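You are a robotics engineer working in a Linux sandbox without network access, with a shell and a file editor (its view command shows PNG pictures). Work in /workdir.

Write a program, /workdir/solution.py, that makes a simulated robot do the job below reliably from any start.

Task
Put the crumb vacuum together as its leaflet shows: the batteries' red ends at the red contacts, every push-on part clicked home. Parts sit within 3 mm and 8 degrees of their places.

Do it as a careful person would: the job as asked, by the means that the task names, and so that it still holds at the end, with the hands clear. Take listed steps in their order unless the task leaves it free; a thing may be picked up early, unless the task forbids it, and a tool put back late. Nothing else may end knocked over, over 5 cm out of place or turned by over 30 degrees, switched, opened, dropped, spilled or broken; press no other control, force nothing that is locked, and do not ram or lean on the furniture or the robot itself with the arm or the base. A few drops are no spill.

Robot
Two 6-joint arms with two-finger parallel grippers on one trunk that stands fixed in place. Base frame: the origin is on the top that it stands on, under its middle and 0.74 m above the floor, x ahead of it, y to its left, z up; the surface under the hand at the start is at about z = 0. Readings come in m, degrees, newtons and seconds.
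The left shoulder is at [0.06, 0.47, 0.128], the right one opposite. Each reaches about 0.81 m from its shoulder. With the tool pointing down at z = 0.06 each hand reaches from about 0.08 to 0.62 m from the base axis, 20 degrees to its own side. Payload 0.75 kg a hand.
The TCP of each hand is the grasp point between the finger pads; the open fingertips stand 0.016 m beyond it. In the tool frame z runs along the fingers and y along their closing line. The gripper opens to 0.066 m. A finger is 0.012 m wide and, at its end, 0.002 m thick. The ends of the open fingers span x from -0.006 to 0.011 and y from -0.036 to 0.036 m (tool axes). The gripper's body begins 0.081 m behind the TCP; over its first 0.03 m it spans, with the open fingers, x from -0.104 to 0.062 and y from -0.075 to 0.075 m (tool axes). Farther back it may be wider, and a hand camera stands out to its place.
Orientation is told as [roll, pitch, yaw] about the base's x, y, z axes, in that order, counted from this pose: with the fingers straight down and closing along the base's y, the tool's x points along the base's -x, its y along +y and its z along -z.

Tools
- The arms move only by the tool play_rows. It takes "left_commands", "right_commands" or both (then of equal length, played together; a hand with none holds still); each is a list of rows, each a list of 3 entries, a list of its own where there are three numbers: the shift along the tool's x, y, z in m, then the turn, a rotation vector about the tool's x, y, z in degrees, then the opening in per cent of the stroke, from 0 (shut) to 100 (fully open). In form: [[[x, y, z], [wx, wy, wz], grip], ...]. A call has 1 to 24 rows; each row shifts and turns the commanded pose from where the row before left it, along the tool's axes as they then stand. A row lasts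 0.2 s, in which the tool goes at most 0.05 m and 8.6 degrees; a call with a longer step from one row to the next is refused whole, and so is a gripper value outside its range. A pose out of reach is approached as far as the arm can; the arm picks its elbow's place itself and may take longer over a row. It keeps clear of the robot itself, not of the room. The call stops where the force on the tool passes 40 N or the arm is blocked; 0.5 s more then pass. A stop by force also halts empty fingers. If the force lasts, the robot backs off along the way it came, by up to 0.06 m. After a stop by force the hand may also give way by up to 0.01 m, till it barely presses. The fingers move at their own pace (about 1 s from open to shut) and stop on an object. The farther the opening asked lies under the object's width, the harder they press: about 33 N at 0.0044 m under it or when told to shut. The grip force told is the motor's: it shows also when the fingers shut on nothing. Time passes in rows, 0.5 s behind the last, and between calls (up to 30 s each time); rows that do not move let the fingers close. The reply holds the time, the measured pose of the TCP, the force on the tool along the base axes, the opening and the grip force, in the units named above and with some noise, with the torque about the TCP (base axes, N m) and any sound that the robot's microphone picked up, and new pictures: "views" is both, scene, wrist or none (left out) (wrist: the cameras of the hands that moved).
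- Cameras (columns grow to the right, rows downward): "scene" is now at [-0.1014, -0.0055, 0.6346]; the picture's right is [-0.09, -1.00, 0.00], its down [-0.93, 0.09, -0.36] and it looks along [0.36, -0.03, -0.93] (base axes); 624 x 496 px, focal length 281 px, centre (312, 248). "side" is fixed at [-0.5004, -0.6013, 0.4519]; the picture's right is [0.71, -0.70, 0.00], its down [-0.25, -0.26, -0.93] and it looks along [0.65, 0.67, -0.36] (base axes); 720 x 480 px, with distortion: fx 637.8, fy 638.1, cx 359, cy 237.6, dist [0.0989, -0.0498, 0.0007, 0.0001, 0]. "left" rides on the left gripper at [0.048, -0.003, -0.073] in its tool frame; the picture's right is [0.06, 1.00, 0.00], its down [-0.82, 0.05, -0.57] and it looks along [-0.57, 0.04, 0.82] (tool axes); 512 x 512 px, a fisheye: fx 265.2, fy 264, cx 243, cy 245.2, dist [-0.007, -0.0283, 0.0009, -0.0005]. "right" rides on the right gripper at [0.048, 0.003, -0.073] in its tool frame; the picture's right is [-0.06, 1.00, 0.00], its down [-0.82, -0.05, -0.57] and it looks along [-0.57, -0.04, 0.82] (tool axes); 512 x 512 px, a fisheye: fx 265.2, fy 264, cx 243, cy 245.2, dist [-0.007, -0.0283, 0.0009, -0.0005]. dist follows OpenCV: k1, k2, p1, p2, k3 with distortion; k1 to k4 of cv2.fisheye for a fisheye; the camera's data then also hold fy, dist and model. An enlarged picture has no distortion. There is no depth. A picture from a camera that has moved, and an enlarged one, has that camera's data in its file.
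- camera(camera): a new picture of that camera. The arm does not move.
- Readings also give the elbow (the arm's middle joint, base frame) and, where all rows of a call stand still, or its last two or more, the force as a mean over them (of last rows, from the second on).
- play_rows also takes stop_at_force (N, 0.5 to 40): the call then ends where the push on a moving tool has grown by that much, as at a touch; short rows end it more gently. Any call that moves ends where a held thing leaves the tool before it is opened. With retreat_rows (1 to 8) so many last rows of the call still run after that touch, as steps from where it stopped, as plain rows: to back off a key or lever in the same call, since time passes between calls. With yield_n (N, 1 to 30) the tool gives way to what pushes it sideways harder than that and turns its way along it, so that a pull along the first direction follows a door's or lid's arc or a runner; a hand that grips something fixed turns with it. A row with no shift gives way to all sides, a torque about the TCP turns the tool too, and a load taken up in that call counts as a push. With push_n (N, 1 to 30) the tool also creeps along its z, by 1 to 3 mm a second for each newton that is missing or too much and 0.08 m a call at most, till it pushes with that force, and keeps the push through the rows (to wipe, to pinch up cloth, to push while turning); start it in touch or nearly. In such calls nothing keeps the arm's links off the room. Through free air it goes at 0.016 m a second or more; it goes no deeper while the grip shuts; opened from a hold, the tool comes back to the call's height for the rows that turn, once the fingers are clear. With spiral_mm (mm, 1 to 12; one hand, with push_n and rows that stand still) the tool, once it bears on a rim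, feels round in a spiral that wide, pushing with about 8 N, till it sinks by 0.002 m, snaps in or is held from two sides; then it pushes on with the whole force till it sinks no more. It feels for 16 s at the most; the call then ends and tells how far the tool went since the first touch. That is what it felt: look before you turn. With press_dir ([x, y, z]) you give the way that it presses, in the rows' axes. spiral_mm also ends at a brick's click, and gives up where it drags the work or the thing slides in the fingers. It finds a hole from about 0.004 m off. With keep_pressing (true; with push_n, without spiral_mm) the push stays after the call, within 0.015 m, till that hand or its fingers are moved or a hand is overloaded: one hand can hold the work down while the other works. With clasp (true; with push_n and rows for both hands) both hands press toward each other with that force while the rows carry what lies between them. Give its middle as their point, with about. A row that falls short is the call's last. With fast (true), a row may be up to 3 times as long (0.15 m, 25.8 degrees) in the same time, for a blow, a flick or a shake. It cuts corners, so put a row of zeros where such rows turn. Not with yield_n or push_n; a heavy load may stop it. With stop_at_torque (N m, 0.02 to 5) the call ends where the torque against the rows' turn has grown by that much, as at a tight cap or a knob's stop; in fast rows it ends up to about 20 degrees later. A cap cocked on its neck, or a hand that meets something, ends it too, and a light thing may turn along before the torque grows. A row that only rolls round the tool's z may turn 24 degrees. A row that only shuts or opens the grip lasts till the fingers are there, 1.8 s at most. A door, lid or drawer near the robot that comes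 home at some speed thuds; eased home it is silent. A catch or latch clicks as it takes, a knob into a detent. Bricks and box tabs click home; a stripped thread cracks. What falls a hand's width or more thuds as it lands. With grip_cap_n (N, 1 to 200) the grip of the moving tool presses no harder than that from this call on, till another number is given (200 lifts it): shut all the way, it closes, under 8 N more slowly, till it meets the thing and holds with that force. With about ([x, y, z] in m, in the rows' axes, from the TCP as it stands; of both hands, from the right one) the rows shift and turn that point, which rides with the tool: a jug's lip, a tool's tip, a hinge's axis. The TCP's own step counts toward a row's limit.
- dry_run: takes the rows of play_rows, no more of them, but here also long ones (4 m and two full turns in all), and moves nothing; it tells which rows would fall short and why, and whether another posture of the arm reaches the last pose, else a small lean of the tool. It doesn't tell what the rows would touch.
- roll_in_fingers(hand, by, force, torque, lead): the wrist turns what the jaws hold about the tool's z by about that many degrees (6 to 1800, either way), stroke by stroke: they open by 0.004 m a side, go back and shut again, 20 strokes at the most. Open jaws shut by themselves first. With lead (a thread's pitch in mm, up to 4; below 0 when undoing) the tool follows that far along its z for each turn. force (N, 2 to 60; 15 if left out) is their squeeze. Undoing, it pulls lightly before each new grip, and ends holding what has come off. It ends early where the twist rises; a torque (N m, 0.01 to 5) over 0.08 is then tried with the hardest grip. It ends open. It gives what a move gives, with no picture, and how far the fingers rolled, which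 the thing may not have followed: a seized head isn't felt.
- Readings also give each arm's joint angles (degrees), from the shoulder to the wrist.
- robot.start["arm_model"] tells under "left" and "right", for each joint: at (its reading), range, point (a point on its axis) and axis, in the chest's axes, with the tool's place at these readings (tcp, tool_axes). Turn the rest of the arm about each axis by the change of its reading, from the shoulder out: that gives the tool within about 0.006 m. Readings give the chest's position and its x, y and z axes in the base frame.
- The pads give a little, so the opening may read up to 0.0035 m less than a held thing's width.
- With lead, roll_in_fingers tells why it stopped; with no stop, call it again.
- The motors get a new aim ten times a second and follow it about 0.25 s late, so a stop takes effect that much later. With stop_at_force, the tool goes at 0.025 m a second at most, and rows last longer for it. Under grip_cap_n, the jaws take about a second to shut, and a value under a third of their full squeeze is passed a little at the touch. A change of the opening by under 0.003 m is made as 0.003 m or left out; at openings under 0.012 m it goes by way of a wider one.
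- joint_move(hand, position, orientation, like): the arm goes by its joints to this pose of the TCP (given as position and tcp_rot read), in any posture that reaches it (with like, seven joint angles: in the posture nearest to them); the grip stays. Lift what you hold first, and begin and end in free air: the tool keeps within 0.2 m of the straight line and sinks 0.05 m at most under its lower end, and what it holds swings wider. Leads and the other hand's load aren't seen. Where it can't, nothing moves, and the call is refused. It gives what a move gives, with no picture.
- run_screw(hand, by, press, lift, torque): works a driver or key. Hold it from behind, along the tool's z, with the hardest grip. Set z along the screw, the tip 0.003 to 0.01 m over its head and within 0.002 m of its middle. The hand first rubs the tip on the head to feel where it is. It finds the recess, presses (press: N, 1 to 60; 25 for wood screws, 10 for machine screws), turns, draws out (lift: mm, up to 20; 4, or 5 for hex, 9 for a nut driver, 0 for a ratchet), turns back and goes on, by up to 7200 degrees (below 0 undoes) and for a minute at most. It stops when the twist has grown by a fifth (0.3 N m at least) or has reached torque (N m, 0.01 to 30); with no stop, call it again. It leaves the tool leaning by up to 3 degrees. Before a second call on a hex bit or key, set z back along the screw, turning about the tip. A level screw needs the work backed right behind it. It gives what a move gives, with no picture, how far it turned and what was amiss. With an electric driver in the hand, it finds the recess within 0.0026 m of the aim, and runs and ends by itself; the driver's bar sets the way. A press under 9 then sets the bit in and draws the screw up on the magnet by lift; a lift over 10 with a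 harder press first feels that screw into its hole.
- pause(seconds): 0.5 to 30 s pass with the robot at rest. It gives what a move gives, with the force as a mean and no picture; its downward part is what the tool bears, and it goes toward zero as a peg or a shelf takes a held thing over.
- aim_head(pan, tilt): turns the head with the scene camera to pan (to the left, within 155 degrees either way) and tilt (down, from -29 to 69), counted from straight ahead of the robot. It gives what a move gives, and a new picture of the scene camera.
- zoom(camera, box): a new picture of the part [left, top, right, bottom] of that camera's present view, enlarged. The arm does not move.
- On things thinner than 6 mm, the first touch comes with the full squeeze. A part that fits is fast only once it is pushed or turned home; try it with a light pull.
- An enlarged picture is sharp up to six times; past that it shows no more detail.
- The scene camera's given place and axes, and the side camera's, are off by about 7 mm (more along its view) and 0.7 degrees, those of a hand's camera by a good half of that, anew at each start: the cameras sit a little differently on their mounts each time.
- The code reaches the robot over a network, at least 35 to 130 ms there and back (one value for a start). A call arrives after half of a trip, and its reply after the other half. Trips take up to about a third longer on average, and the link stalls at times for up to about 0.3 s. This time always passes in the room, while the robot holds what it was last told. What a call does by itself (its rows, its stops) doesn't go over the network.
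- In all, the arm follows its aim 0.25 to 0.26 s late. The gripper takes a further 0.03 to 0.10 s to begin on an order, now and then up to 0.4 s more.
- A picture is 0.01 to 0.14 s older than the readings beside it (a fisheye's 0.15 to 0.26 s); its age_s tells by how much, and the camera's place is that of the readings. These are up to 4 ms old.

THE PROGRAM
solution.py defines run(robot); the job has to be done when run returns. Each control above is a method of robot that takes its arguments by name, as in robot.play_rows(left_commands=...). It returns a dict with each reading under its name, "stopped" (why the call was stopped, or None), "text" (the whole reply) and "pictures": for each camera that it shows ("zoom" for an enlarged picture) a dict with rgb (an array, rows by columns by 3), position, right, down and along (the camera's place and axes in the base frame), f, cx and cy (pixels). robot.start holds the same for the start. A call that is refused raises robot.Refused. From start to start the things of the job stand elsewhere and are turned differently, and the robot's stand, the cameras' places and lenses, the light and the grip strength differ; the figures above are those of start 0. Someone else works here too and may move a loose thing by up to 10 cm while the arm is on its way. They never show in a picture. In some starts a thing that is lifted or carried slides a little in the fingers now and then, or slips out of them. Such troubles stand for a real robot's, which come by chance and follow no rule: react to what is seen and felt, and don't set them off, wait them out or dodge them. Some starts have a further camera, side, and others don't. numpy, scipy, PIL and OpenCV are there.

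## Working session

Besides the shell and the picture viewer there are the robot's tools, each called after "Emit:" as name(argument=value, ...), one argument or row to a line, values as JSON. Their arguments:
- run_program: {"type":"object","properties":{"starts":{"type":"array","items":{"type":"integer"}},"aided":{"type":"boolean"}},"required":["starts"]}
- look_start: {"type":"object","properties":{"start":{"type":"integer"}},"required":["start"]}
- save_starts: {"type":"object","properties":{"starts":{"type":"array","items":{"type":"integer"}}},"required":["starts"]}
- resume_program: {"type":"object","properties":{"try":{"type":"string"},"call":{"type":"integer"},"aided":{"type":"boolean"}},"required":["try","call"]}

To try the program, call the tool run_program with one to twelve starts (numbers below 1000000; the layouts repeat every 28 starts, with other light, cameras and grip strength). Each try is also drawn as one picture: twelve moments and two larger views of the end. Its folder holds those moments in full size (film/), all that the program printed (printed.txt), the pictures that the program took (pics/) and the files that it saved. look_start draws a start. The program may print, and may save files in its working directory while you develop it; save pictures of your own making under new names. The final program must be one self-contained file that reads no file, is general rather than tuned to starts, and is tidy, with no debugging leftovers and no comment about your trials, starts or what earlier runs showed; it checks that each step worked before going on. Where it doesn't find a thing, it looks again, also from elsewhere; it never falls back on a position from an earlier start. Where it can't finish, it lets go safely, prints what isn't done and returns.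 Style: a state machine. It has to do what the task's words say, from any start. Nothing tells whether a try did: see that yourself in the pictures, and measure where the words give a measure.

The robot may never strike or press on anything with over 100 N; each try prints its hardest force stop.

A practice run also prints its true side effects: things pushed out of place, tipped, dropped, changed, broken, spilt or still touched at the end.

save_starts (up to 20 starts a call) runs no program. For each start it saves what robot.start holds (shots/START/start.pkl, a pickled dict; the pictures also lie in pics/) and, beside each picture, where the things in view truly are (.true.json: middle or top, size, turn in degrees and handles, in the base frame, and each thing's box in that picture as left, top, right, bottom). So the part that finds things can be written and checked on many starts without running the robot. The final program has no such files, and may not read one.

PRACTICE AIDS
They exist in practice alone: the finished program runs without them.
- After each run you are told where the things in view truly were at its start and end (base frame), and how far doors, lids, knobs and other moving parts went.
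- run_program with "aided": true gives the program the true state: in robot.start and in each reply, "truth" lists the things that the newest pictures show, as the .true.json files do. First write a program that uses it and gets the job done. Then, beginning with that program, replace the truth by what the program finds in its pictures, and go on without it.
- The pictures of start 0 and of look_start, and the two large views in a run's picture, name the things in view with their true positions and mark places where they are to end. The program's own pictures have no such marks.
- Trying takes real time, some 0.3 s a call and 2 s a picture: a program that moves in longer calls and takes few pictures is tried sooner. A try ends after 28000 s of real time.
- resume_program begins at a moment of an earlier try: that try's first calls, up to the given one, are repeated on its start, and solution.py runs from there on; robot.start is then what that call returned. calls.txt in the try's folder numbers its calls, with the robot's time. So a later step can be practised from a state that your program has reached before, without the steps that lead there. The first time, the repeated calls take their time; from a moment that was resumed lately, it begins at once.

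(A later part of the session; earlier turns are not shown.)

View /workdir/v/m0.png

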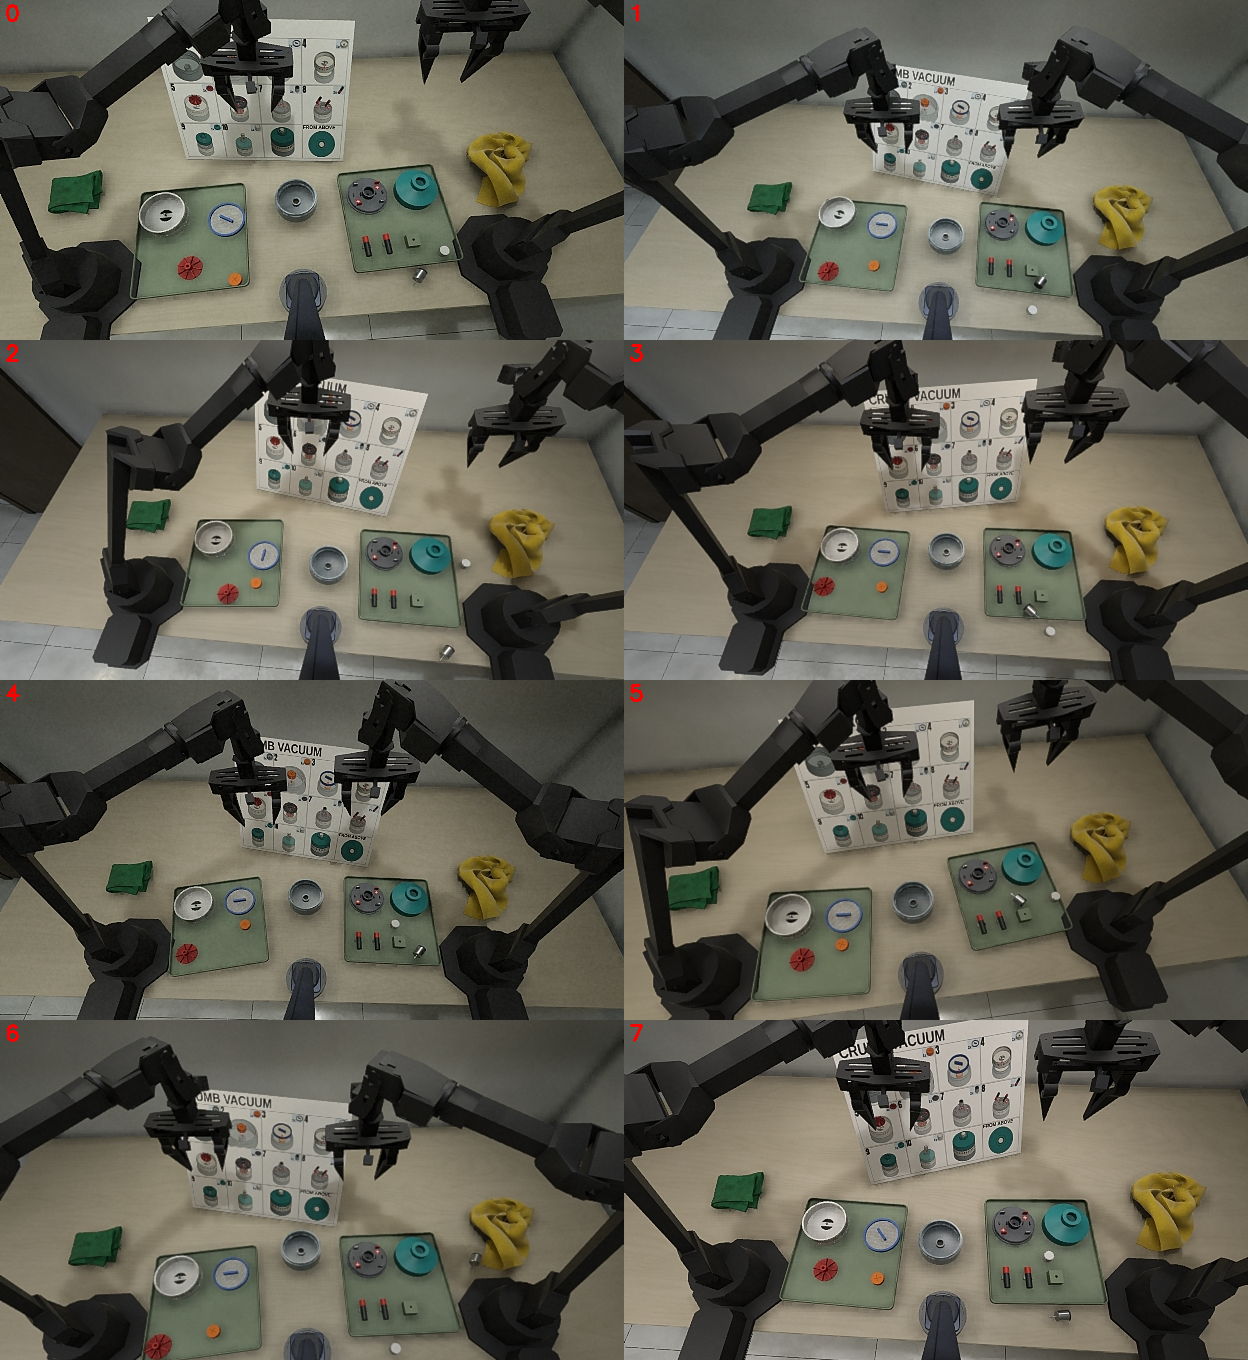

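View /workdir/v/m1.png

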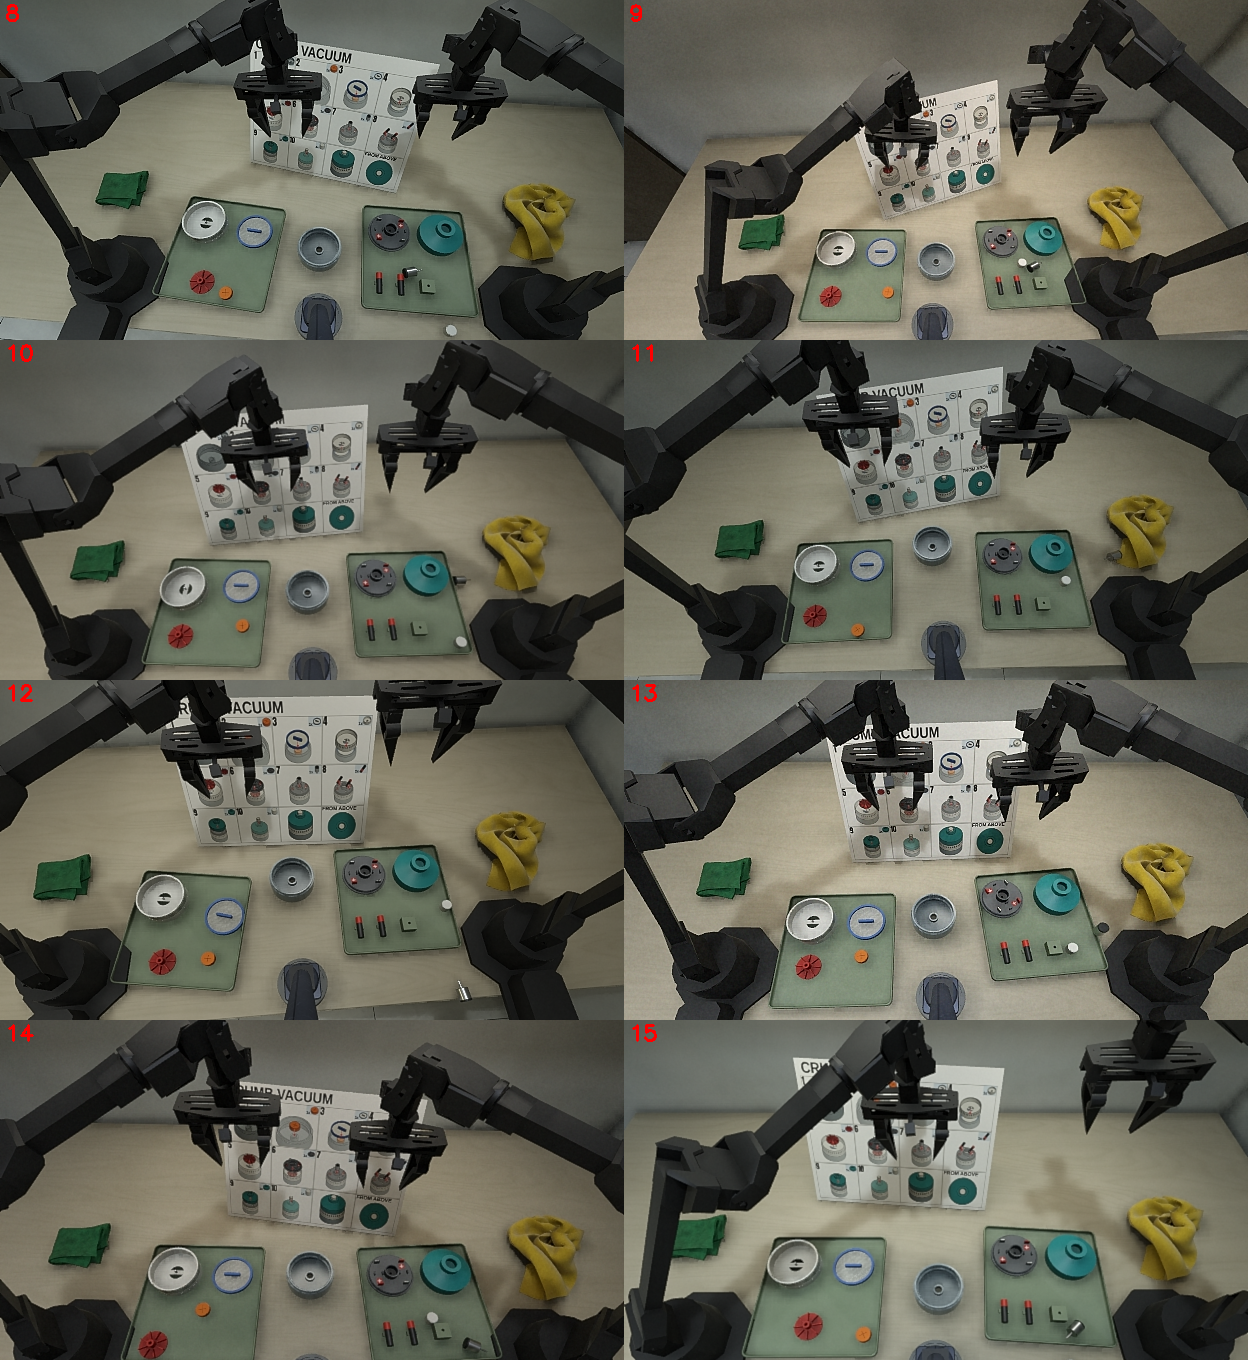

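```bash
cd /workdir; mkdir -p dev; cat > solution.py <<'E'
import numpy as np, cv2, pickle
from scipy.spatial.transform import Rotation as Ro
R0=np.diag([-1.,1,-1])
def rot(rpy): return Ro.from_euler('xyz',rpy,degrees=True).as_matrix()@R0
def proj(c,P):
    d=np.array(P)-c['position']
    return c['cx']+c['f']*d@c['right']/(d@c['along']), c['cy']+c['f']*d@c['down']/(d@c['along'])
def run(robot):
    s=robot.start
    print([a for a in dir(robot)])
    r=robot.joint_move(hand='left',position=[0.28,0.42,0.25],orientation=[0,0,0]); print(r['text'])
    r=robot.joint_move(hand='right',position=[0.28,-0.42,0.25],orientation=[0,0,0]); print(r['text'])
    r=robot.aim_head(pan=3,tilt=45); print(r['text'])
    c=r['pictures']['scene']
    T={t['name']:t for t in s['truth']['things']} if isinstance(s['truth'],dict) else {t['name']:t for t in s['truth']}
    u,v=proj(c,T['crumb vacuum leaflet']['centre'])
    for du in (-48,48):
      for dv in (-32,32):
        r=robot.zoom(camera='scene',box=[int(u+du-52),int(v+dv-41),int(u+du+52),int(v+dv+41)])
    print(r['text'],{k:(v if k!='rgb' else v.shape) for k,v in r['pictures']['zoom'].items()})
    c=s['pictures']['side']
    for n,t in T.items():
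        if 'size' not in t or t['size'][0]>0.2: continue
        u,v=proj(c,t['centre'])
        print(n)
        r=robot.zoom(camera='side',box=[int(u-60),int(v-40),int(u+60),int(v+40)])
    print(r['text'],{k:(v if k!='rgb' else v.shape) for k,v in r['pictures']['zoom'].items()})
E
```

```text
(no output)
```

Emit:
run_program(
  starts=[0],
  aided=true,
)

```text
start 0: the program ran to its end; ended at 7 s after 17 calls; force stops 0; side effects: none; picture: runs/003_start0/film.png
truly, at the start (base frame, m): dust pot middle [0.231, 0.002, 0.021], turned 79.0 degrees; mesh filter middle [0.197, 0.175, 0.01], turned 61.0 degrees; fan wheel middle [0.082, 0.256, 0.013], turned 76.0 degrees; small motor middle [0.017, -0.262, 0.012], turned 48.0 degrees; red-tipped battery middle [0.102, -0.158, 0.011], turned -87.0 degrees; red-tipped battery middle [0.105, -0.208, 0.011], turned -87.0 degrees; inlet valve middle [0.045, 0.151, 0.009], turned 132.0 degrees; fan housing middle [0.215, 0.32, 0.02], turned -87.0 degrees; battery deck middle [0.237, -0.179, 0.019], turned -87.0 degrees; top shell middle [0.244, -0.303, 0.029], turned -87.0 degrees; push button middle [0.075, -0.334, 0.014], turned -117.0 degrees; crumb vacuum leaflet middle [0.464, 0.071, 0.133], turned -95.0 degrees; green parts tray middle [0.181, -0.244, 0.011], turned -87.0 degrees; green parts tray middle [0.158, 0.255, 0.007], turned -87.0 degrees; yellow cloth middle [0.319, -0.551, 0.019], its own corners [[0.415, -0.625, 0.001], [0.371, -0.531, 0.001], [0.205, -0.461, 0.001], [0.344, -0.548, 0.047]], 27% lying open
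truly, at the end (base frame, m): dust pot middle [0.231, 0.002, 0.021], turned 79.0 degrees; mesh filter middle [0.197, 0.175, 0.01], turned 61.0 degrees; fan wheel middle [0.082, 0.256, 0.013], turned 76.0 degrees; small motor middle [0.017, -0.262, 0.012], turned 48.0 degrees; red-tipped battery middle [0.102, -0.158, 0.011], turned -87.0 degrees; red-tipped battery middle [0.105, -0.208, 0.011], turned -87.0 degrees; inlet valve middle [0.045, 0.151, 0.009], turned 132.0 degrees; fan housing middle [0.215, 0.32, 0.02], turned -87.0 degrees; battery deck middle [0.237, -0.179, 0.019], turned -87.0 degrees; top shell middle [0.244, -0.303, 0.029], turned -87.0 degrees; push button middle [0.075, -0.334, 0.014], turned -117.0 degrees; yellow cloth middle [0.319, -0.551, 0.019], its own corners [[0.415, -0.625, 0.001], [0.371, -0.531, 0.001], [0.205, -0.461, 0.001], [0.344, -0.548, 0.047]], 27% lying open; green duster middle [0.298, 0.554, 0.013], its own corners [[0.252, 0.494, 0.006], [0.265, 0.502, 0.013], [0.239, 0.519, 0.007], [0.295, 0.487, 0.013]], 29% lying open; green parts tray middle [0.181, -0.244, 0.011], turned -87.0 degrees; green parts tray middle [0.158, 0.255, 0.007], turned -87.0 degrees; crumb vacuum leaflet middle [0.464, 0.071, 0.133], turned -95.0 degrees
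0.01, -0.09, -0.02]
right_gripper_width: 0.066
right_gripper_force: 0.0
right_joint angles: [37.6, -4.7, 0.0, 84.3, 0.1, 101.6, 37.4]
right_elbow: [0.0879, -0.449, 0.432]
chest position: [-0.0001, 0.0001, 0.1281]
chest axes: [[1.0, 0.0001, 0.0], [-0.0001, 1.0, 0.0], [0.0, 0.0, 1.0]]
head pan, tilt: [-5.3, 68.8]
time: 3.5
left_position: [0.2809, 0.419, 0.2466]
left_tcp_rot: [0.3, 0.7, 0.0]
left_wrist_force: [3.9, -2.2, 3.2]
left_moment: [0.04, 0.05, 0.07]
left_gripper_width: 0.066
left_gripper_force: 0.2
left_joint angles: [13.1, -24.4, 0.0, 110.5, -0.1, 94.8, 13.1]
left_elbow: [-0.008, 0.4858, 0.4259]
right_position: [0.2816, -0.4188, 0.2474]
right_tcp_rot: [-0.1, 1.1, 0.1]
right_wrist_force: [4.7, 1.4, 4.3]
right_moment: [0.05, 0.08, -0.07]
right_gripper_width: 0.066
right_gripper_force: 0.1
right_joint angles: [12.9, -24.1, 0.0, 110.1, 0.2, 95.1, 12.8]
right_elbow: [-0.006, -0.4851, 0.426]
chest position: [-0.0001, 0.0001, 0.1281]
chest axes: [[1.0, 0.0, 0.0], [0.0, 1.0, 0.0], [0.0, 0.0, 1.0]]
head pan, tilt: [-5.3, 68.8]
time: 4.9
left_position: [0.2808, 0.419, 0.2465]
left_tcp_rot: [0.3, 0.8, 0.0]
left_wrist_force: [4.5, -1.7, 3.5]
left_moment: [0.04, 0.03, 0.1]
left_gripper_width: 0.066
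left_gripper_force: 0.1
left_joint angles: [13.1, -24.4, 0.0, 110.5, -0.1, 94.8, 13.0]
left_elbow: [-0.008, 0.4858, 0.4259]
right_position: [0.2809, -0.4193, 0.2468]
right_tcp_rot: [-0.1, 1.1, 0.1]
right_wrist_force: [5.5, 1.3, 3.3]
right_moment: [0.03, 0.09, -0.03]
right_gripper_width: 0.066
right_gripper_force: 0.1
right_joint angles: [12.8, -24.2, 0.0, 110.3, 0.2, 95.0, 12.7]
right_elbow: [-0.0071, -0.485, 0.4261]
chest position: [-0.0001, 0.0001, 0.1281]
chest axes: [[1.0, 0.0, 0.0], [0.0, 1.0, 0.0], [0.0, 0.0, 1.0]]
head pan, tilt: [2.9, 45.0]
6.00 times; it has an f, cx and cy of its own {'position': array([-0.0731,  0.0044,  0.6653]), 'right': array([ 0.0507, -0.9987,  0.    ]), 'down': array([-0.7064, -0.0358, -0.7069]), 'along': array([ 0.706 ,  0.0358, -0.7073]), 'f': 1683.3, 'cx': 114.0, 'cy': 74.0, 'age_s': 0.041, 'rgb': (496, 624, 3)}
dust pot
mesh filter
fan wheel
small motor
red-tipped battery
inlet valve
fan housing
battery deck
top shell
push button
6.08 times; it has an f, cx and cy of its own {'position': array([-0.5004, -0.6013,  0.4519]), 'right': array([ 0.7127, -0.7014,  0.    ]), 'down': array([-0.252 , -0.256 , -0.9332]), 'along': array([ 0.6546,  0.6652, -0.3592]), 'f': 3879.4, 'cx': -830.0, 'cy': -801.9, 'age_s': 0.066, 'rgb': (482, 720, 3)}
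```

```bash
cd /workdir; ls runs/003_start0 runs/003_start0/*/; cat runs/003_start0/calls.txt | cut -c1-200; head -3 runs/003_start0/printed.txt; cat > grid.py <<'E'
import sys,cv2,numpy as np
# grid.py out cols scale files...
out,cols,sc=sys.argv[1],int(sys.argv[2]),float(sys.argv[3])
ims=[]
for f in sys.argv[4:]:
    im=cv2.imread(f); im=cv2.resize(im,None,fx=sc,fy=sc,interpolation=cv2.INTER_AREA if sc<1 else cv2.INTER_CUBIC)
    cv2.putText(im,f.split('/')[-1][:-4],(4,14),0,0.45,(0,255,255),1); ims.append(im)
H=max(i.shape[0] for i in ims);W=max(i.shape[1] for i in ims)
rows=(len(ims)+cols-1)//cols
M=np.zeros((H*rows,W*cols,3),np.uint8)
for k,i in enumerate(ims): M[k//cols*H:k//cols*H+i.shape[0],k%cols*W:k%cols*W+i.shape[1]]=i
cv2.imwrite(out,M)
E
```

```text
runs/003_start0:
calls.txt
film
film.png
pics
printed.txt
solution.py

runs/003_start0/film/:
00_0s.png
01_0s.png
02_0s.png
03_5s.png
04_5s.png
05_5s.png
06_5s.png
07_5s.png
08_5s.png
09_7s.png
10_7s.png
11_7s.png

runs/003_start0/pics/:
000_left.json
000_left.png
000_right.json
000_right.png
000_scene.json
000_scene.png
000_side.json
000_side.png
003_scene.json
003_scene.png
004_zoom.json
004_zoom.png
005_zoom.json
005_zoom.png
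006_zoom.json
006_zoom.png
007_zoom.json
007_zoom.png
008_zoom.json
008_zoom.png
009_zoom.json
009_zoom.png
010_zoom.json
010_zoom.png
011_zoom.json
011_zoom.png
012_zoom.json
012_zoom.png
013_zoom.json
013_zoom.png
014_zoom.json
014_zoom.png
015_zoom.json
015_zoom.png
016_zoom.json
016_zoom.png
017_zoom.json
017_zoom.png
1 2.2 s joint_move
2 3.5 s joint_move
3 4.9 s aim_head
4 5.0 s zoom
5 5.2 s zoom
6 5.3 s zoom
7 5.5 s zoom
8 5.6 s zoom
9 5.8 s zoom
10 5.9 s zoom
11 6.0 s zoom
12 6.2 s zoom
13 6.3 s zoom
14 6.5 s zoom
15 6.6 s zoom
16 6.8 s zoom
17 6.9 s zoom
['Refused', '__class__', '__delattr__', '__dict__', '__dir__', '__doc__', '__eq__', '__firstlineno__', '__format__', '__ge__', '__getattr__', '__getattribute__', '__getstate__', '__gt__', '__hash__', '__init__', '__init_subclass__', '__le__', '__lt__', '__module__', '__ne__', '__new__', '__reduce__', '__reduce_ex__', '__repr__', '__setattr__', '__sizeof__', '__static_attributes__', '__str__', '__subclasshook__', '__weakref__', '_answer', '_n', 'start']
time: 2.2
left_position: [0.2811, 0.419, 0.2469]
```

```bash
cd /workdir; p=runs/003_start0/pics; python3 grid.py v/a.png 2 1.2 $p/004_zoom.png $p/006_zoom.png $p/005_zoom.png $p/007_zoom.png; python3 grid.py v/b.png 3 0.7 $p/00[89]_zoom.png $p/01*_zoom.png
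```

```text
(no output)
```

View /workdir/v/a.png

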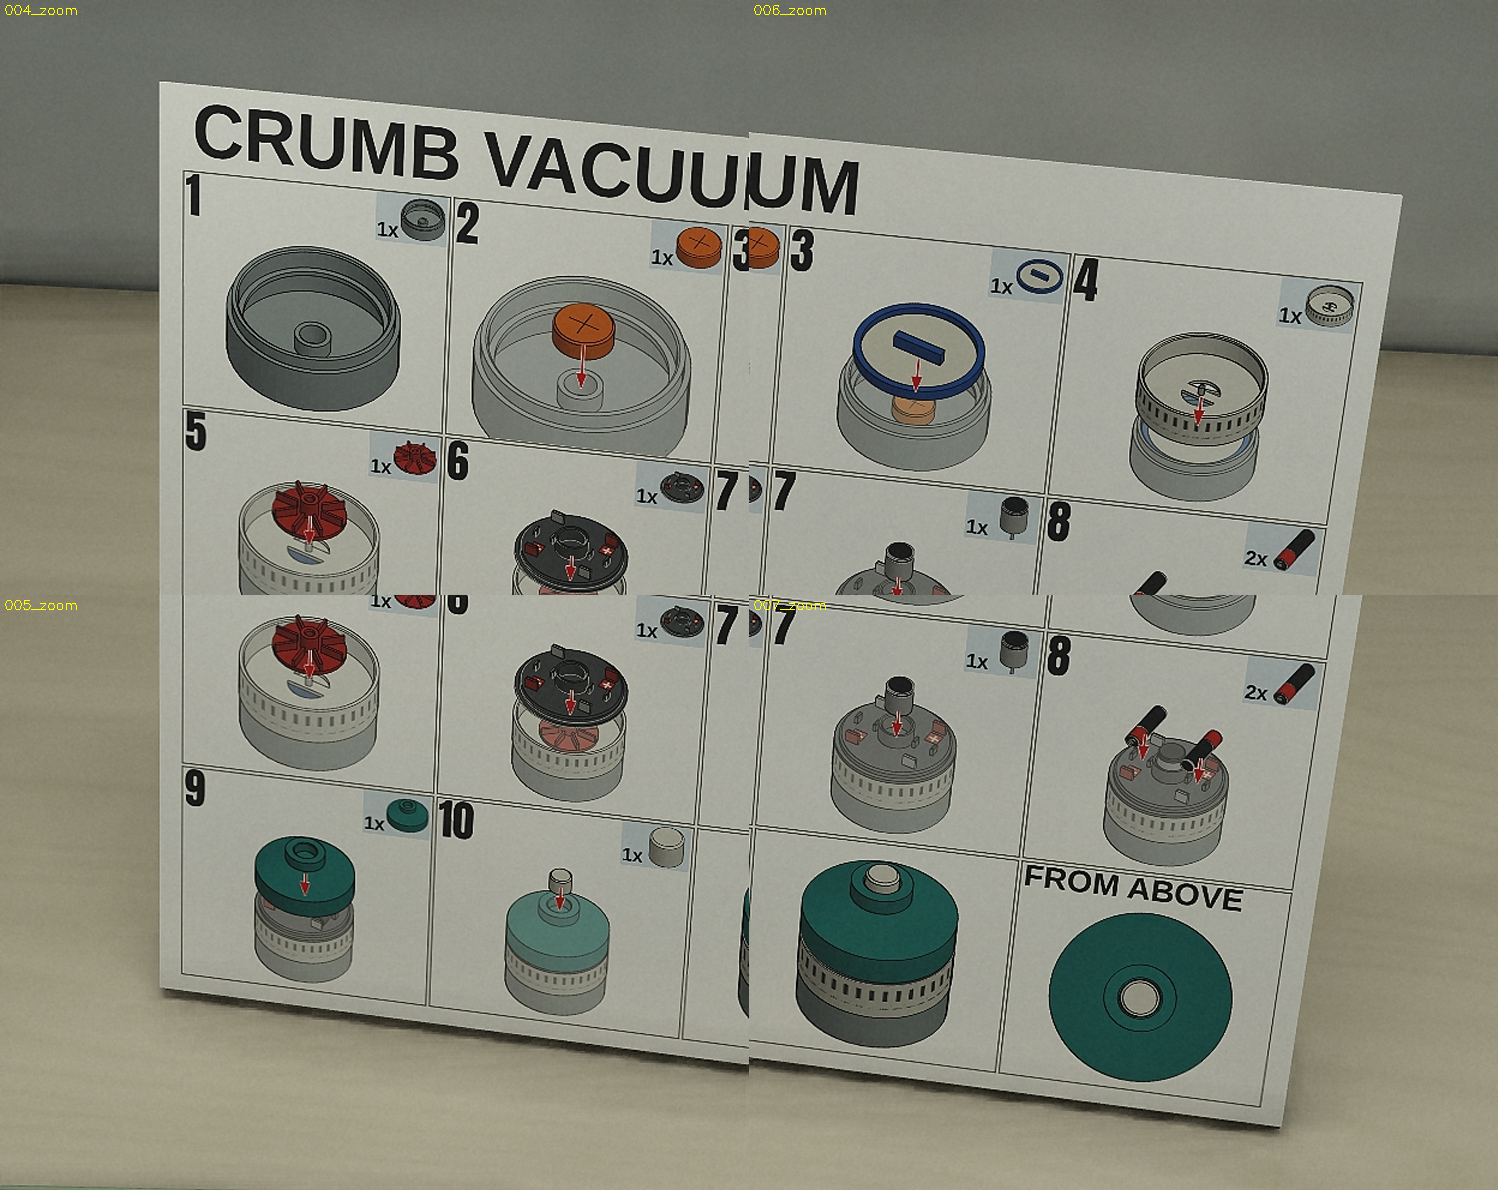

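View /workdir/v/b.png

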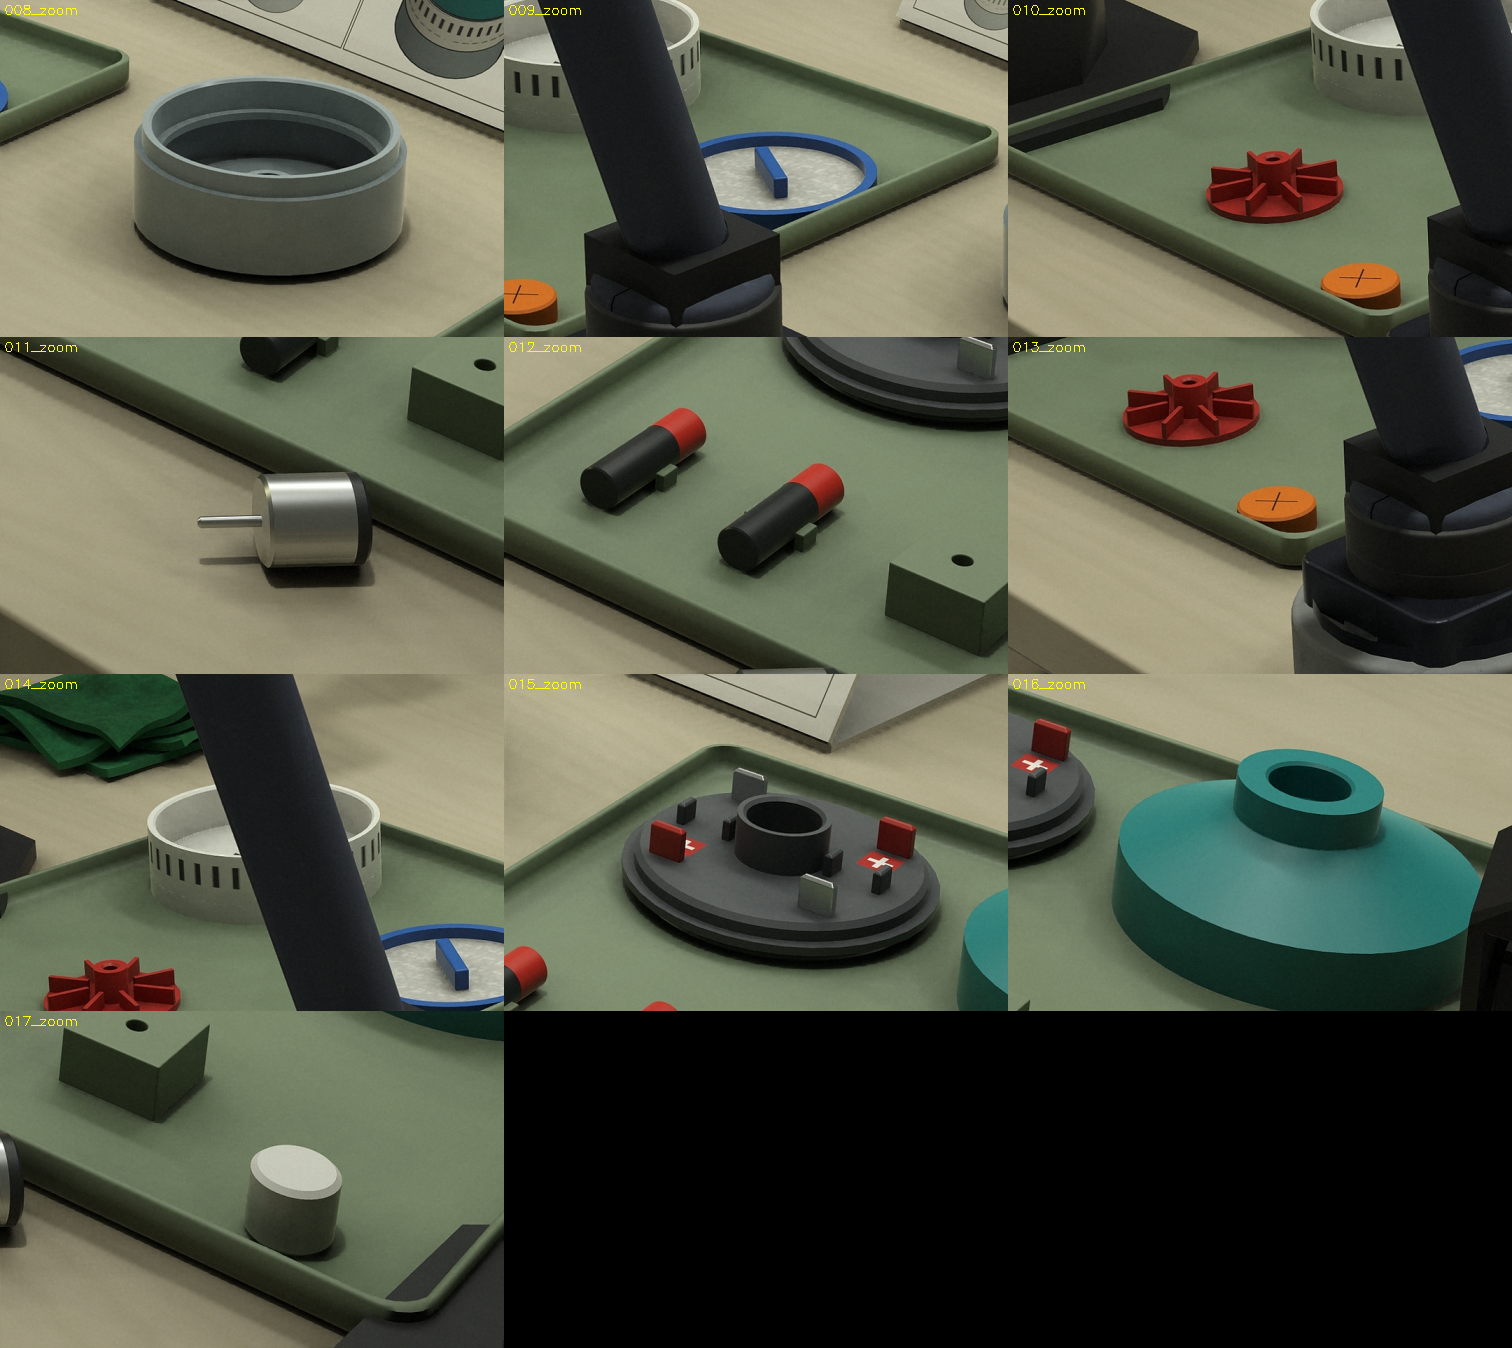

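```bash
cd /workdir; cat > tt2.py <<'E'
import json,pickle,sys,numpy as np
def truth(s):
    T={}
    for c in ['scene','side','left','right']:
        try: j=json.load(open(f'shots/{s}/pics/000_{c}.true.json'))
        except: continue
        for t in j['things']:
            T[(t['name'],tuple(t['centre']))]=t
    return list(T.values())
if __name__=='__main__':
  for s in map(int,sys.argv[1:]):
    T=truth(s); g=lambda n:[t for t in T if t['name']==n]
    f=lambda n:' '.join('%4d,%4d,%2d/%4d/%2d'%(*(np.array(t['centre'])*1000),t['yaw'],t['tilt']) for t in g(n))
    h=lambda n:' '.join('%3d,%4d'%(*(np.array(t['centre'][:2])*1000),) for t in g(n))
    print('%2d'%s,'mot',f('small motor'),'| btn',h('push button'),'| pot',h('dust pot'),'| val',h('inlet valve'),'| fan',h('fan wheel'),'| hou',h('fan housing'),'| leaf',h('crumb vacuum leaflet'),g('crumb vacuum leaflet')[0]['yaw'],'| bat',f('red-tipped battery')[:20])
E
python3 tt2.py $(seq 0 27)
```

```text
 0 mot   17,-262,12/  48/90 | btn  75,-334 | pot 231,   2 | val  45, 151 | fan  82, 256 | hou 215, 320 | leaf 464,  71 -95.0 | bat  102,-158,11/ -87/90
 1 mot   77,-274,16/-128/90 | btn  -1,-240 | pot 191, -10 | val  93, 185 | fan  71, 310 | hou 246, 317 | leaf 483,  22 -101.0 | bat  111,-140,11/ -94/90
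 2 mot  -35,-304,12/  49/90 | btn 213,-384 | pot 173,  -8 | val 107, 184 | fan  72, 255 | hou 226, 321 | leaf 488,  17 -100.0 | bat   94,-136,11/ -90/90
 3 mot   57,-230,16/ -43/90 | btn  11,-269 | pot 220,   2 | val 105, 175 | fan  99, 337 | hou 218, 308 | leaf 481,   6 -81.0 | bat  103,-147,11/ -90/90
 4 mot   74,-298,16/-131/90 | btn 159,-247 | pot 238,   9 | val 150, 178 | fan  64, 326 | hou 203, 326 | leaf 489,   6 -99.0 | bat  111,-143,11/ -91/90
 5 mot  164,-265,16/ 130/90 | btn 156,-363 | pot 185,  -1 | val 100, 179 | fan  77, 273 | hou 184, 298 | leaf 477,  19 -87.0 | bat  108,-163,11/ -85/90
 6 mot  207,-437,12/-123/90 | btn   2,-194 | pot 258,   8 | val  59, 213 | fan  32, 333 | hou 193, 310 | leaf 474,  93 -102.0 | bat   94,-136,11/ -90/90
 7 mot   16,-252,12/-172/90 | btn 153,-240 | pot 174,  14 | val  79, 154 | fan  96, 281 | hou 210, 296 | leaf 493,  34 -73.0 | bat   99,-142,11/ -87/90
 8 mot  126,-215,16/  16/90 | btn   0,-286 | pot 162,   9 | val  40, 214 | fan  62, 276 | hou 211, 299 | leaf 482,   4 -100.0 | bat   94,-136,11/ -90/90
 9 mot  143,-295,16/-157/90 | btn 153,-258 | pot 170, -18 | val  92, 115 | fan  91, 268 | hou 221, 262 | leaf 484, -31 -72.0 | bat   94,-186,11/ -90/90
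10 mot  214,-377,12/   2/90 | btn  58,-329 | pot 189,   8 | val 112, 160 | fan  92, 301 | hou 207, 306 | leaf 455,  69 -85.0 | bat   94,-136,11/ -90/90
11 mot  216,-446,12/-164/90 | btn 150,-310 | pot 258,  22 | val  40, 203 | fan  78, 313 | hou 208, 319 | leaf 484,  46 -79.0 | bat   94,-136,11/ -90/90
12 mot  -37,-329,12/  97/90 | btn 154,-340 | pot 247,   8 | val  73, 199 | fan  75, 298 | hou 221, 305 | leaf 454,  25 -93.0 | bat  119,-136,11/ -91/90
13 mot  154,-363,22/ 110/ 2 | btn 113,-296 | pot 189,  17 | val  93, 179 | fan  69, 295 | hou 174, 301 | leaf 457,  29 -87.0 | bat  104,-146,11/ -84/90
14 mot   76,-327,16/ 156/90 | btn 133,-247 | pot 226,   8 | val 144, 234 | fan  69, 321 | hou 228, 307 | leaf 466,   0 -97.0 | bat  100,-155,11/ -86/90
15 mot   71,-275,16/  41/90 | btn   5,-256 | pot 161,  -8 | val  69, 142 | fan  87, 256 | hou 221, 303 | leaf 488,  76 -95.0 | bat  116,-144,11/ -94/90
16 mot   16,-325,12/  21/90 | btn 133,-354 | pot 202,  28 | val 135, 201 | fan  86, 343 | hou 228, 307 | leaf 475,  21 -97.0 | bat   99,-154,11/ -90/90
17 mot  239,-406,12/-112/90 | btn   3,-189 | pot 169,  -1 | val  55, 209 | fan  88, 294 | hou 222, 310 | leaf 453, 130 -90.0 | bat   94,-136,11/ -90/90
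18 mot  237,-415,12/ 115/90 | btn  75,-333 | pot 257,  19 | val 140, 199 | fan 103, 329 | hou 218, 304 | leaf 463,  48 -85.0 | bat  104,-139,11/ -90/90
19 mot   83,-283,16/ 151/90 | btn   6,-297 | pot 236, -17 | val  47, 229 | fan  93, 332 | hou 213, 301 | leaf 475,  14 -89.0 | bat  115,-147,11/ -92/90
20 mot  -30,-272,12/ 114/90 | btn  66,-322 | pot 194,  10 | val  44, 185 | fan  39, 321 | hou 186, 313 | leaf 446,  96 -85.0 | bat   94,-156,11/ -87/90
21 mot   -5,-251,12/  31/90 | btn 106,-293 | pot 224,  19 | val 120, 160 | fan  68, 281 | hou 223, 318 | leaf 483,  64 -89.0 | bat  100,-140,11/ -83/90
22 mot  128,-313,16/ 134/90 | btn   4,-197 | pot 228,  36 | val  77, 216 | fan  73, 294 | hou 233, 301 | leaf 494,  13 -102.0 | bat  102,-141,11/ -87/90
23 mot  -20,-222,12/  39/90 | btn  -2,-294 | pot 149,   1 | val 101, 211 | fan  55, 329 | hou 171, 327 | leaf 483,   3 -102.0 | bat   94,-136,11/ -90/90
24 mot   89,-324,16/ -60/90 | btn  -2,-219 | pot 216,   8 | val  64, 195 | fan  51, 305 | hou 188, 316 | leaf 465,  70 -94.0 | bat  104,-150,11/ -84/90
25 mot  147,-279,16/ -62/90 | btn   0,-265 | pot 157,   4 | val  54, 147 | fan  87, 334 | hou 212, 287 | leaf 461, 137 -78.0 | bat   94,-136,11/ -90/90
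26 mot   64,-245,16/ -42/90 | btn  67,-320 | pot 254,  14 | val  99, 234 | fan  71, 342 | hou 228, 307 | leaf 480,   8 -92.0 | bat  108,-151,11/ -88/90
27 mot    0,-160,12/-172/90 | btn  14,-252 | pot 221,   8 | val  81, 206 | fan  40, 321 | hou 187, 317 | leaf 496,  32 -88.0 | bat  123,-139,11/ -97/90
```

Emit:
save_starts(
  starts=[28,29,30,31,56,57,1000,1001,5000,77777],
)

```text
shots/28: start.pkl, pics/000_scene.true.json, pics/000_right.true.json, pics/000_left.true.json, pics/000_side.true.json
shots/29: start.pkl, pics/000_scene.true.json, pics/000_right.true.json, pics/000_left.true.json, pics/000_side.true.json
shots/30: start.pkl, pics/000_scene.true.json, pics/000_right.true.json, pics/000_left.true.json, pics/000_side.true.json
shots/31: start.pkl, pics/000_scene.true.json, pics/000_right.true.json, pics/000_left.true.json, pics/000_side.true.json
shots/56: start.pkl, pics/000_scene.true.json, pics/000_right.true.json, pics/000_left.true.json, pics/000_side.true.json
shots/57: start.pkl, pics/000_scene.true.json, pics/000_right.true.json, pics/000_left.true.json, pics/000_side.true.json
shots/1000: start.pkl, pics/000_scene.true.json, pics/000_right.true.json, pics/000_left.true.json, pics/000_side.true.json
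shots/1001: start.pkl, pics/000_scene.true.json, pics/000_right.true.json, pics/000_left.true.json, pics/000_side.true.json
shots/5000: start.pkl, pics/000_scene.true.json, pics/000_right.true.json, pics/000_left.true.json, pics/000_side.true.json
shots/77777: start.pkl, pics/000_scene.true.json, pics/000_right.true.json, pics/000_left.true.json, pics/000_side.true.json
```

```bash
cd /workdir; python3 tt2.py 0 28 56 1 29 57 2 30 3 31 20 1000 21 1001 16 5000 77777; python3 - <<'E'
import pickle
for s in [0,28,56,1,29,57,2,30,3,31,1000,1001,5000,77777]:
    d=pickle.load(open(f'shots/{s}/start.pkl','rb'))
    print(s,[(k,p['f'],p['cx'],p['cy'],p['rgb'].shape,p.get('dist') is not None) for k,p in d['pictures'].items()])
    print('    ',d['pictures']['left']['dist'],d['pictures']['left']['fy'],d['left_position'],d['left_tcp_rot'],d['pictures']['left']['position'],d['pictures']['left']['along'])
E
```

```text
 0 mot   17,-262,12/  48/90 | btn  75,-334 | pot 231,   2 | val  45, 151 | fan  82, 256 | hou 215, 320 | leaf 464,  71 -95.0 | bat  102,-158,11/ -87/90
28 mot   16,-262,12/  48/90 | btn  75,-334 | pot 231,   2 | val  45, 151 | fan  82, 256 | hou 215, 320 | leaf 464,  71 -95.0 | bat  102,-158,11/ -87/90
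56 mot   16,-262,12/  48/90 | btn  75,-334 | pot 231,   2 | val  45, 151 | fan  82, 256 | hou 215, 320 | leaf 464,  71 -95.0 | bat  102,-158,11/ -87/90
 1 mot   77,-274,16/-128/90 | btn  -1,-240 | pot 191, -10 | val  93, 185 | fan  71, 310 | hou 246, 317 | leaf 483,  22 -101.0 | bat  111,-140,11/ -94/90
29 mot   77,-274,16/-128/90 | btn  -1,-240 | pot 191, -10 | val  93, 185 | fan  71, 310 | hou 246, 317 | leaf 483,  22 -101.0 | bat  111,-140,11/ -94/90
57 mot   77,-274,16/-128/90 | btn  -1,-240 | pot 191, -10 | val  93, 185 | fan  71, 310 | hou 246, 316 | leaf 483,  22 -101.0 | bat  111,-140,11/ -94/90
 2 mot  -35,-304,12/  49/90 | btn 213,-384 | pot 173,  -8 | val 107, 184 | fan  72, 255 | hou 226, 321 | leaf 488,  17 -100.0 | bat   94,-136,11/ -90/90
30 mot  -35,-304,12/  49/90 | btn 213,-384 | pot 173,  -8 | val 107, 184 | fan  72, 255 | hou 226, 321 | leaf 488,  17 -100.0 | bat   94,-136,11/ -90/90
 3 mot   57,-230,16/ -43/90 | btn  11,-269 | pot 220,   2 | val 105, 175 | fan  99, 337 | hou 218, 308 | leaf 481,   6 -81.0 | bat  103,-147,11/ -90/90
31 mot   57,-230,16/ -43/90 | btn  11,-269 | pot 220,   2 | val 105, 175 | fan  99, 337 | hou 218, 308 | leaf 481,   6 -81.0 | bat  103,-147,11/ -90/90
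20 mot  -30,-272,12/ 114/90 | btn  66,-322 | pot 194,  10 | val  44, 185 | fan  39, 321 | hou 186, 313 | leaf 446,  96 -85.0 | bat   94,-156,11/ -87/90
1000 mot  -30,-272,12/ 114/90 | btn  66,-322 | pot 194,  10 | val  44, 185 | fan  39, 321 | hou 186, 313 | leaf 446,  96 -85.0 | bat   94,-156,11/ -87/90
21 mot   -5,-251,12/  31/90 | btn 106,-293 | pot 224,  19 | val 120, 160 | fan  68, 281 | hou 223, 318 | leaf 483,  64 -89.0 | bat  100,-140,11/ -83/90
1001 mot   -5,-251,12/  31/90 | btn 106,-293 | pot 224,  19 | val 120, 160 | fan  68, 281 | hou 223, 318 | leaf 483,  64 -89.0 | bat  100,-140,11/ -83/90
16 mot   16,-325,12/  21/90 | btn 133,-354 | pot 202,  28 | val 135, 201 | fan  86, 343 | hou 228, 307 | leaf 475,  21 -97.0 | bat   99,-154,11/ -90/90
5000 mot   16,-325,12/  21/90 | btn 133,-354 | pot 202,  27 | val 135, 201 | fan  86, 343 | hou 228, 307 | leaf 475,  21 -97.0 | bat   99,-154,11/ -91/90
77777 mot   -5,-251,12/  31/90 | btn 106,-293 | pot 224,  19 | val 121, 160 | fan  68, 281 | hou 223, 318 | leaf 483,  64 -89.0 | bat  100,-140,11/ -83/90
0 [('scene', 280.6, 312.0, 248.0, (496, 624, 3), False), ('right', 265.2, 243.0, 245.2, (512, 512, 3), True), ('left', 265.2, 243.0, 245.2, (512, 512, 3), True), ('side', 637.8, 359.0, 237.6, (480, 720, 3), True)]
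     [-0.007  -0.0283  0.0009 -0.0005] 264.0 [0.3442, 0.0721, 0.2186] [1.0, 0.8, -0.5] [0.2977 0.0691 0.2926] [ 0.5633  0.0453 -0.825 ]
28 [('scene', 250.1, 312.0, 248.0, (496, 624, 3), False), ('right', 265.2, 243.0, 245.2, (512, 512, 3), True), ('left', 265.2, 243.0, 245.2, (512, 512, 3), True), ('side', 637.8, 359.0, 237.6, (480, 720, 3), True)]
     [-0.007  -0.0283  0.0009 -0.0005] 264.0 [0.3451, 0.0669, 0.2186] [1.1, 0.9, -0.6] [0.2993 0.0625 0.2925] [ 0.5615  0.0423 -0.8264]
56 [('scene', 297.2, 312.0, 248.0, (496, 624, 3), False), ('right', 265.2, 243.0, 245.2, (512, 512, 3), True), ('left', 265.2, 243.0, 245.2, (512, 512, 3), True), ('side', 637.8, 359.0, 237.6, (480, 720, 3), True)]
     [-0.007  -0.0283  0.0009 -0.0005] 264.0 [0.3463, 0.0616, 0.2187] [1.1, 0.8, -0.5] [0.2989 0.0575 0.2926] [ 0.5631  0.0438 -0.8252]
1 [('scene', 234.1, 312.0, 248.0, (496, 624, 3), False), ('right', 265.2, 243.0, 245.2, (512, 512, 3), True), ('left', 265.2, 243.0, 245.2, (512, 512, 3), True), ('side', 623.7, 359.0, 237.6, (480, 720, 3), True)]
     [-0.007  -0.0283  0.0009 -0.0005] 264.0 [0.3257, 0.1357, 0.2202] [1.0, 0.8, -0.3] [0.2784 0.1315 0.2945] [ 0.5634  0.0446 -0.825 ]
29 [('scene', 296.7, 312.0, 248.0, (496, 624, 3), False), ('right', 265.2, 243.0, 245.2, (512, 512, 3), True), ('left', 265.2, 243.0, 245.2, (512, 512, 3), True), ('side', 637.8, 359.0, 237.6, (480, 720, 3), True)]
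     [-0.007  -0.0283  0.0009 -0.0005] 264.0 [0.3364, 0.108, 0.2567] [1.1, 0.8, -0.3] [0.2896 0.1044 0.3309] [ 0.562   0.046  -0.8258]
57 [('scene', 266.2, 312.0, 248.0, (496, 624, 3), False), ('right', 265.2, 243.0, 245.2, (512, 512, 3), True), ('left', 265.2, 243.0, 245.2, (512, 512, 3), True), ('side', 637.8, 359.0, 237.6, (480, 720, 3), True)]
     [-0.007  -0.0283  0.0009 -0.0005] 264.0 [0.339, 0.0965, 0.2196] [1.0, 0.8, -0.4] [0.2916 0.0924 0.2937] [ 0.564   0.0439 -0.8246]
2 [('scene', 242.5, 312.0, 248.0, (496, 624, 3), False), ('right', 265.2, 243.0, 245.2, (512, 512, 3), True), ('left', 265.2, 243.0, 245.2, (512, 512, 3), True), ('side', 632.5, 359.0, 237.6, (480, 720, 3), True)]
     [-0.007  -0.0283  0.0009 -0.0005] 264.0 [0.3481, 0.0588, 0.2423] [1.1, 0.8, -0.4] [0.3006 0.0552 0.3163] [ 0.564   0.0446 -0.8246]
30 [('scene', 237.7, 312.0, 248.0, (496, 624, 3), False), ('right', 265.2, 243.0, 245.2, (512, 512, 3), True), ('left', 265.2, 243.0, 245.2, (512, 512, 3), True), ('side', 579.9, 359.0, 237.6, (480, 720, 3), True)]
     [-0.007  -0.0283  0.0009 -0.0005] 264.0 [0.2862, 0.0365, 0.2569] [1.2, 0.7, -0.4] [0.2399 0.0327 0.3306] [ 0.5647  0.0466 -0.8239]
3 [('scene', 236.3, 312.0, 248.0, (496, 624, 3), False), ('right', 265.2, 243.0, 245.2, (512, 512, 3), True), ('left', 265.2, 243.0, 245.2, (512, 512, 3), True), ('side', 565.8, 359.0, 237.6, (480, 720, 3), True)]
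     [-0.007  -0.0283  0.0009 -0.0005] 264.0 [0.3373, 0.1024, 0.2197] [1.0, 0.8, -0.3] [0.291  0.0981 0.2935] [ 0.5612  0.0438 -0.8265]
31 [('scene', 256.4, 312.0, 248.0, (496, 624, 3), False), ('right', 265.2, 243.0, 245.2, (512, 512, 3), True), ('left', 265.2, 243.0, 245.2, (512, 512, 3), True), ('side', 637.8, 359.0, 237.6, (480, 720, 3), True)]
     [-0.007  -0.0283  0.0009 -0.0005] 264.0 [0.3369, 0.1034, 0.2192] [1.0, 0.8, -0.3] [0.2896 0.0989 0.2936] [ 0.5636  0.046  -0.8248]
1000 [('scene', 292.0, 312.0, 248.0, (496, 624, 3), False), ('right', 265.2, 243.0, 245.2, (512, 512, 3), True), ('left', 265.2, 243.0, 245.2, (512, 512, 3), True), ('side', 637.8, 359.0, 237.6, (480, 720, 3), True)]
     [-0.007  -0.0283  0.0009 -0.0005] 264.0 [0.3359, 0.1082, 0.2196] [1.0, 0.8, -0.4] [0.2877 0.1043 0.2932] [ 0.5631  0.045  -0.8252]
1001 [('scene', 269.7, 312.0, 248.0, (496, 624, 3), False), ('right', 265.2, 243.0, 245.2, (512, 512, 3), True), ('left', 265.2, 243.0, 245.2, (512, 512, 3), True), ('side', 637.8, 359.0, 237.6, (480, 720, 3), True)]
     [-0.007  -0.0283  0.0009 -0.0005] 264.0 [0.3265, 0.1338, 0.2201] [0.9, 0.7, -0.3] [0.28   0.1296 0.2942] [ 0.5645  0.0441 -0.8243]
5000 [('scene', 269.4, 312.0, 248.0, (496, 624, 3), False), ('right', 265.2, 243.0, 245.2, (512, 512, 3), True), ('left', 265.2, 243.0, 245.2, (512, 512, 3), True), ('side', 619.6, 359.0, 237.6, (480, 720, 3), True)]
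     [-0.007  -0.0283  0.0009 -0.0005] 264.0 [0.339, 0.1004, 0.2534] [1.0, 0.8, -0.2] [0.2926 0.0966 0.3271] [ 0.5628  0.0477 -0.8252]
77777 [('scene', 296.8, 312.0, 248.0, (496, 624, 3), False), ('right', 265.2, 243.0, 245.2, (512, 512, 3), True), ('left', 265.2, 243.0, 245.2, (512, 512, 3), True), ('side', 637.8, 359.0, 237.6, (480, 720, 3), True)]
     [-0.007  -0.0283  0.0009 -0.0005] 264.0 [0.3268, 0.1329, 0.2197] [1.0, 0.7, -0.4] [0.2801 0.1298 0.2941] [ 0.5634  0.0447 -0.825 ]
```

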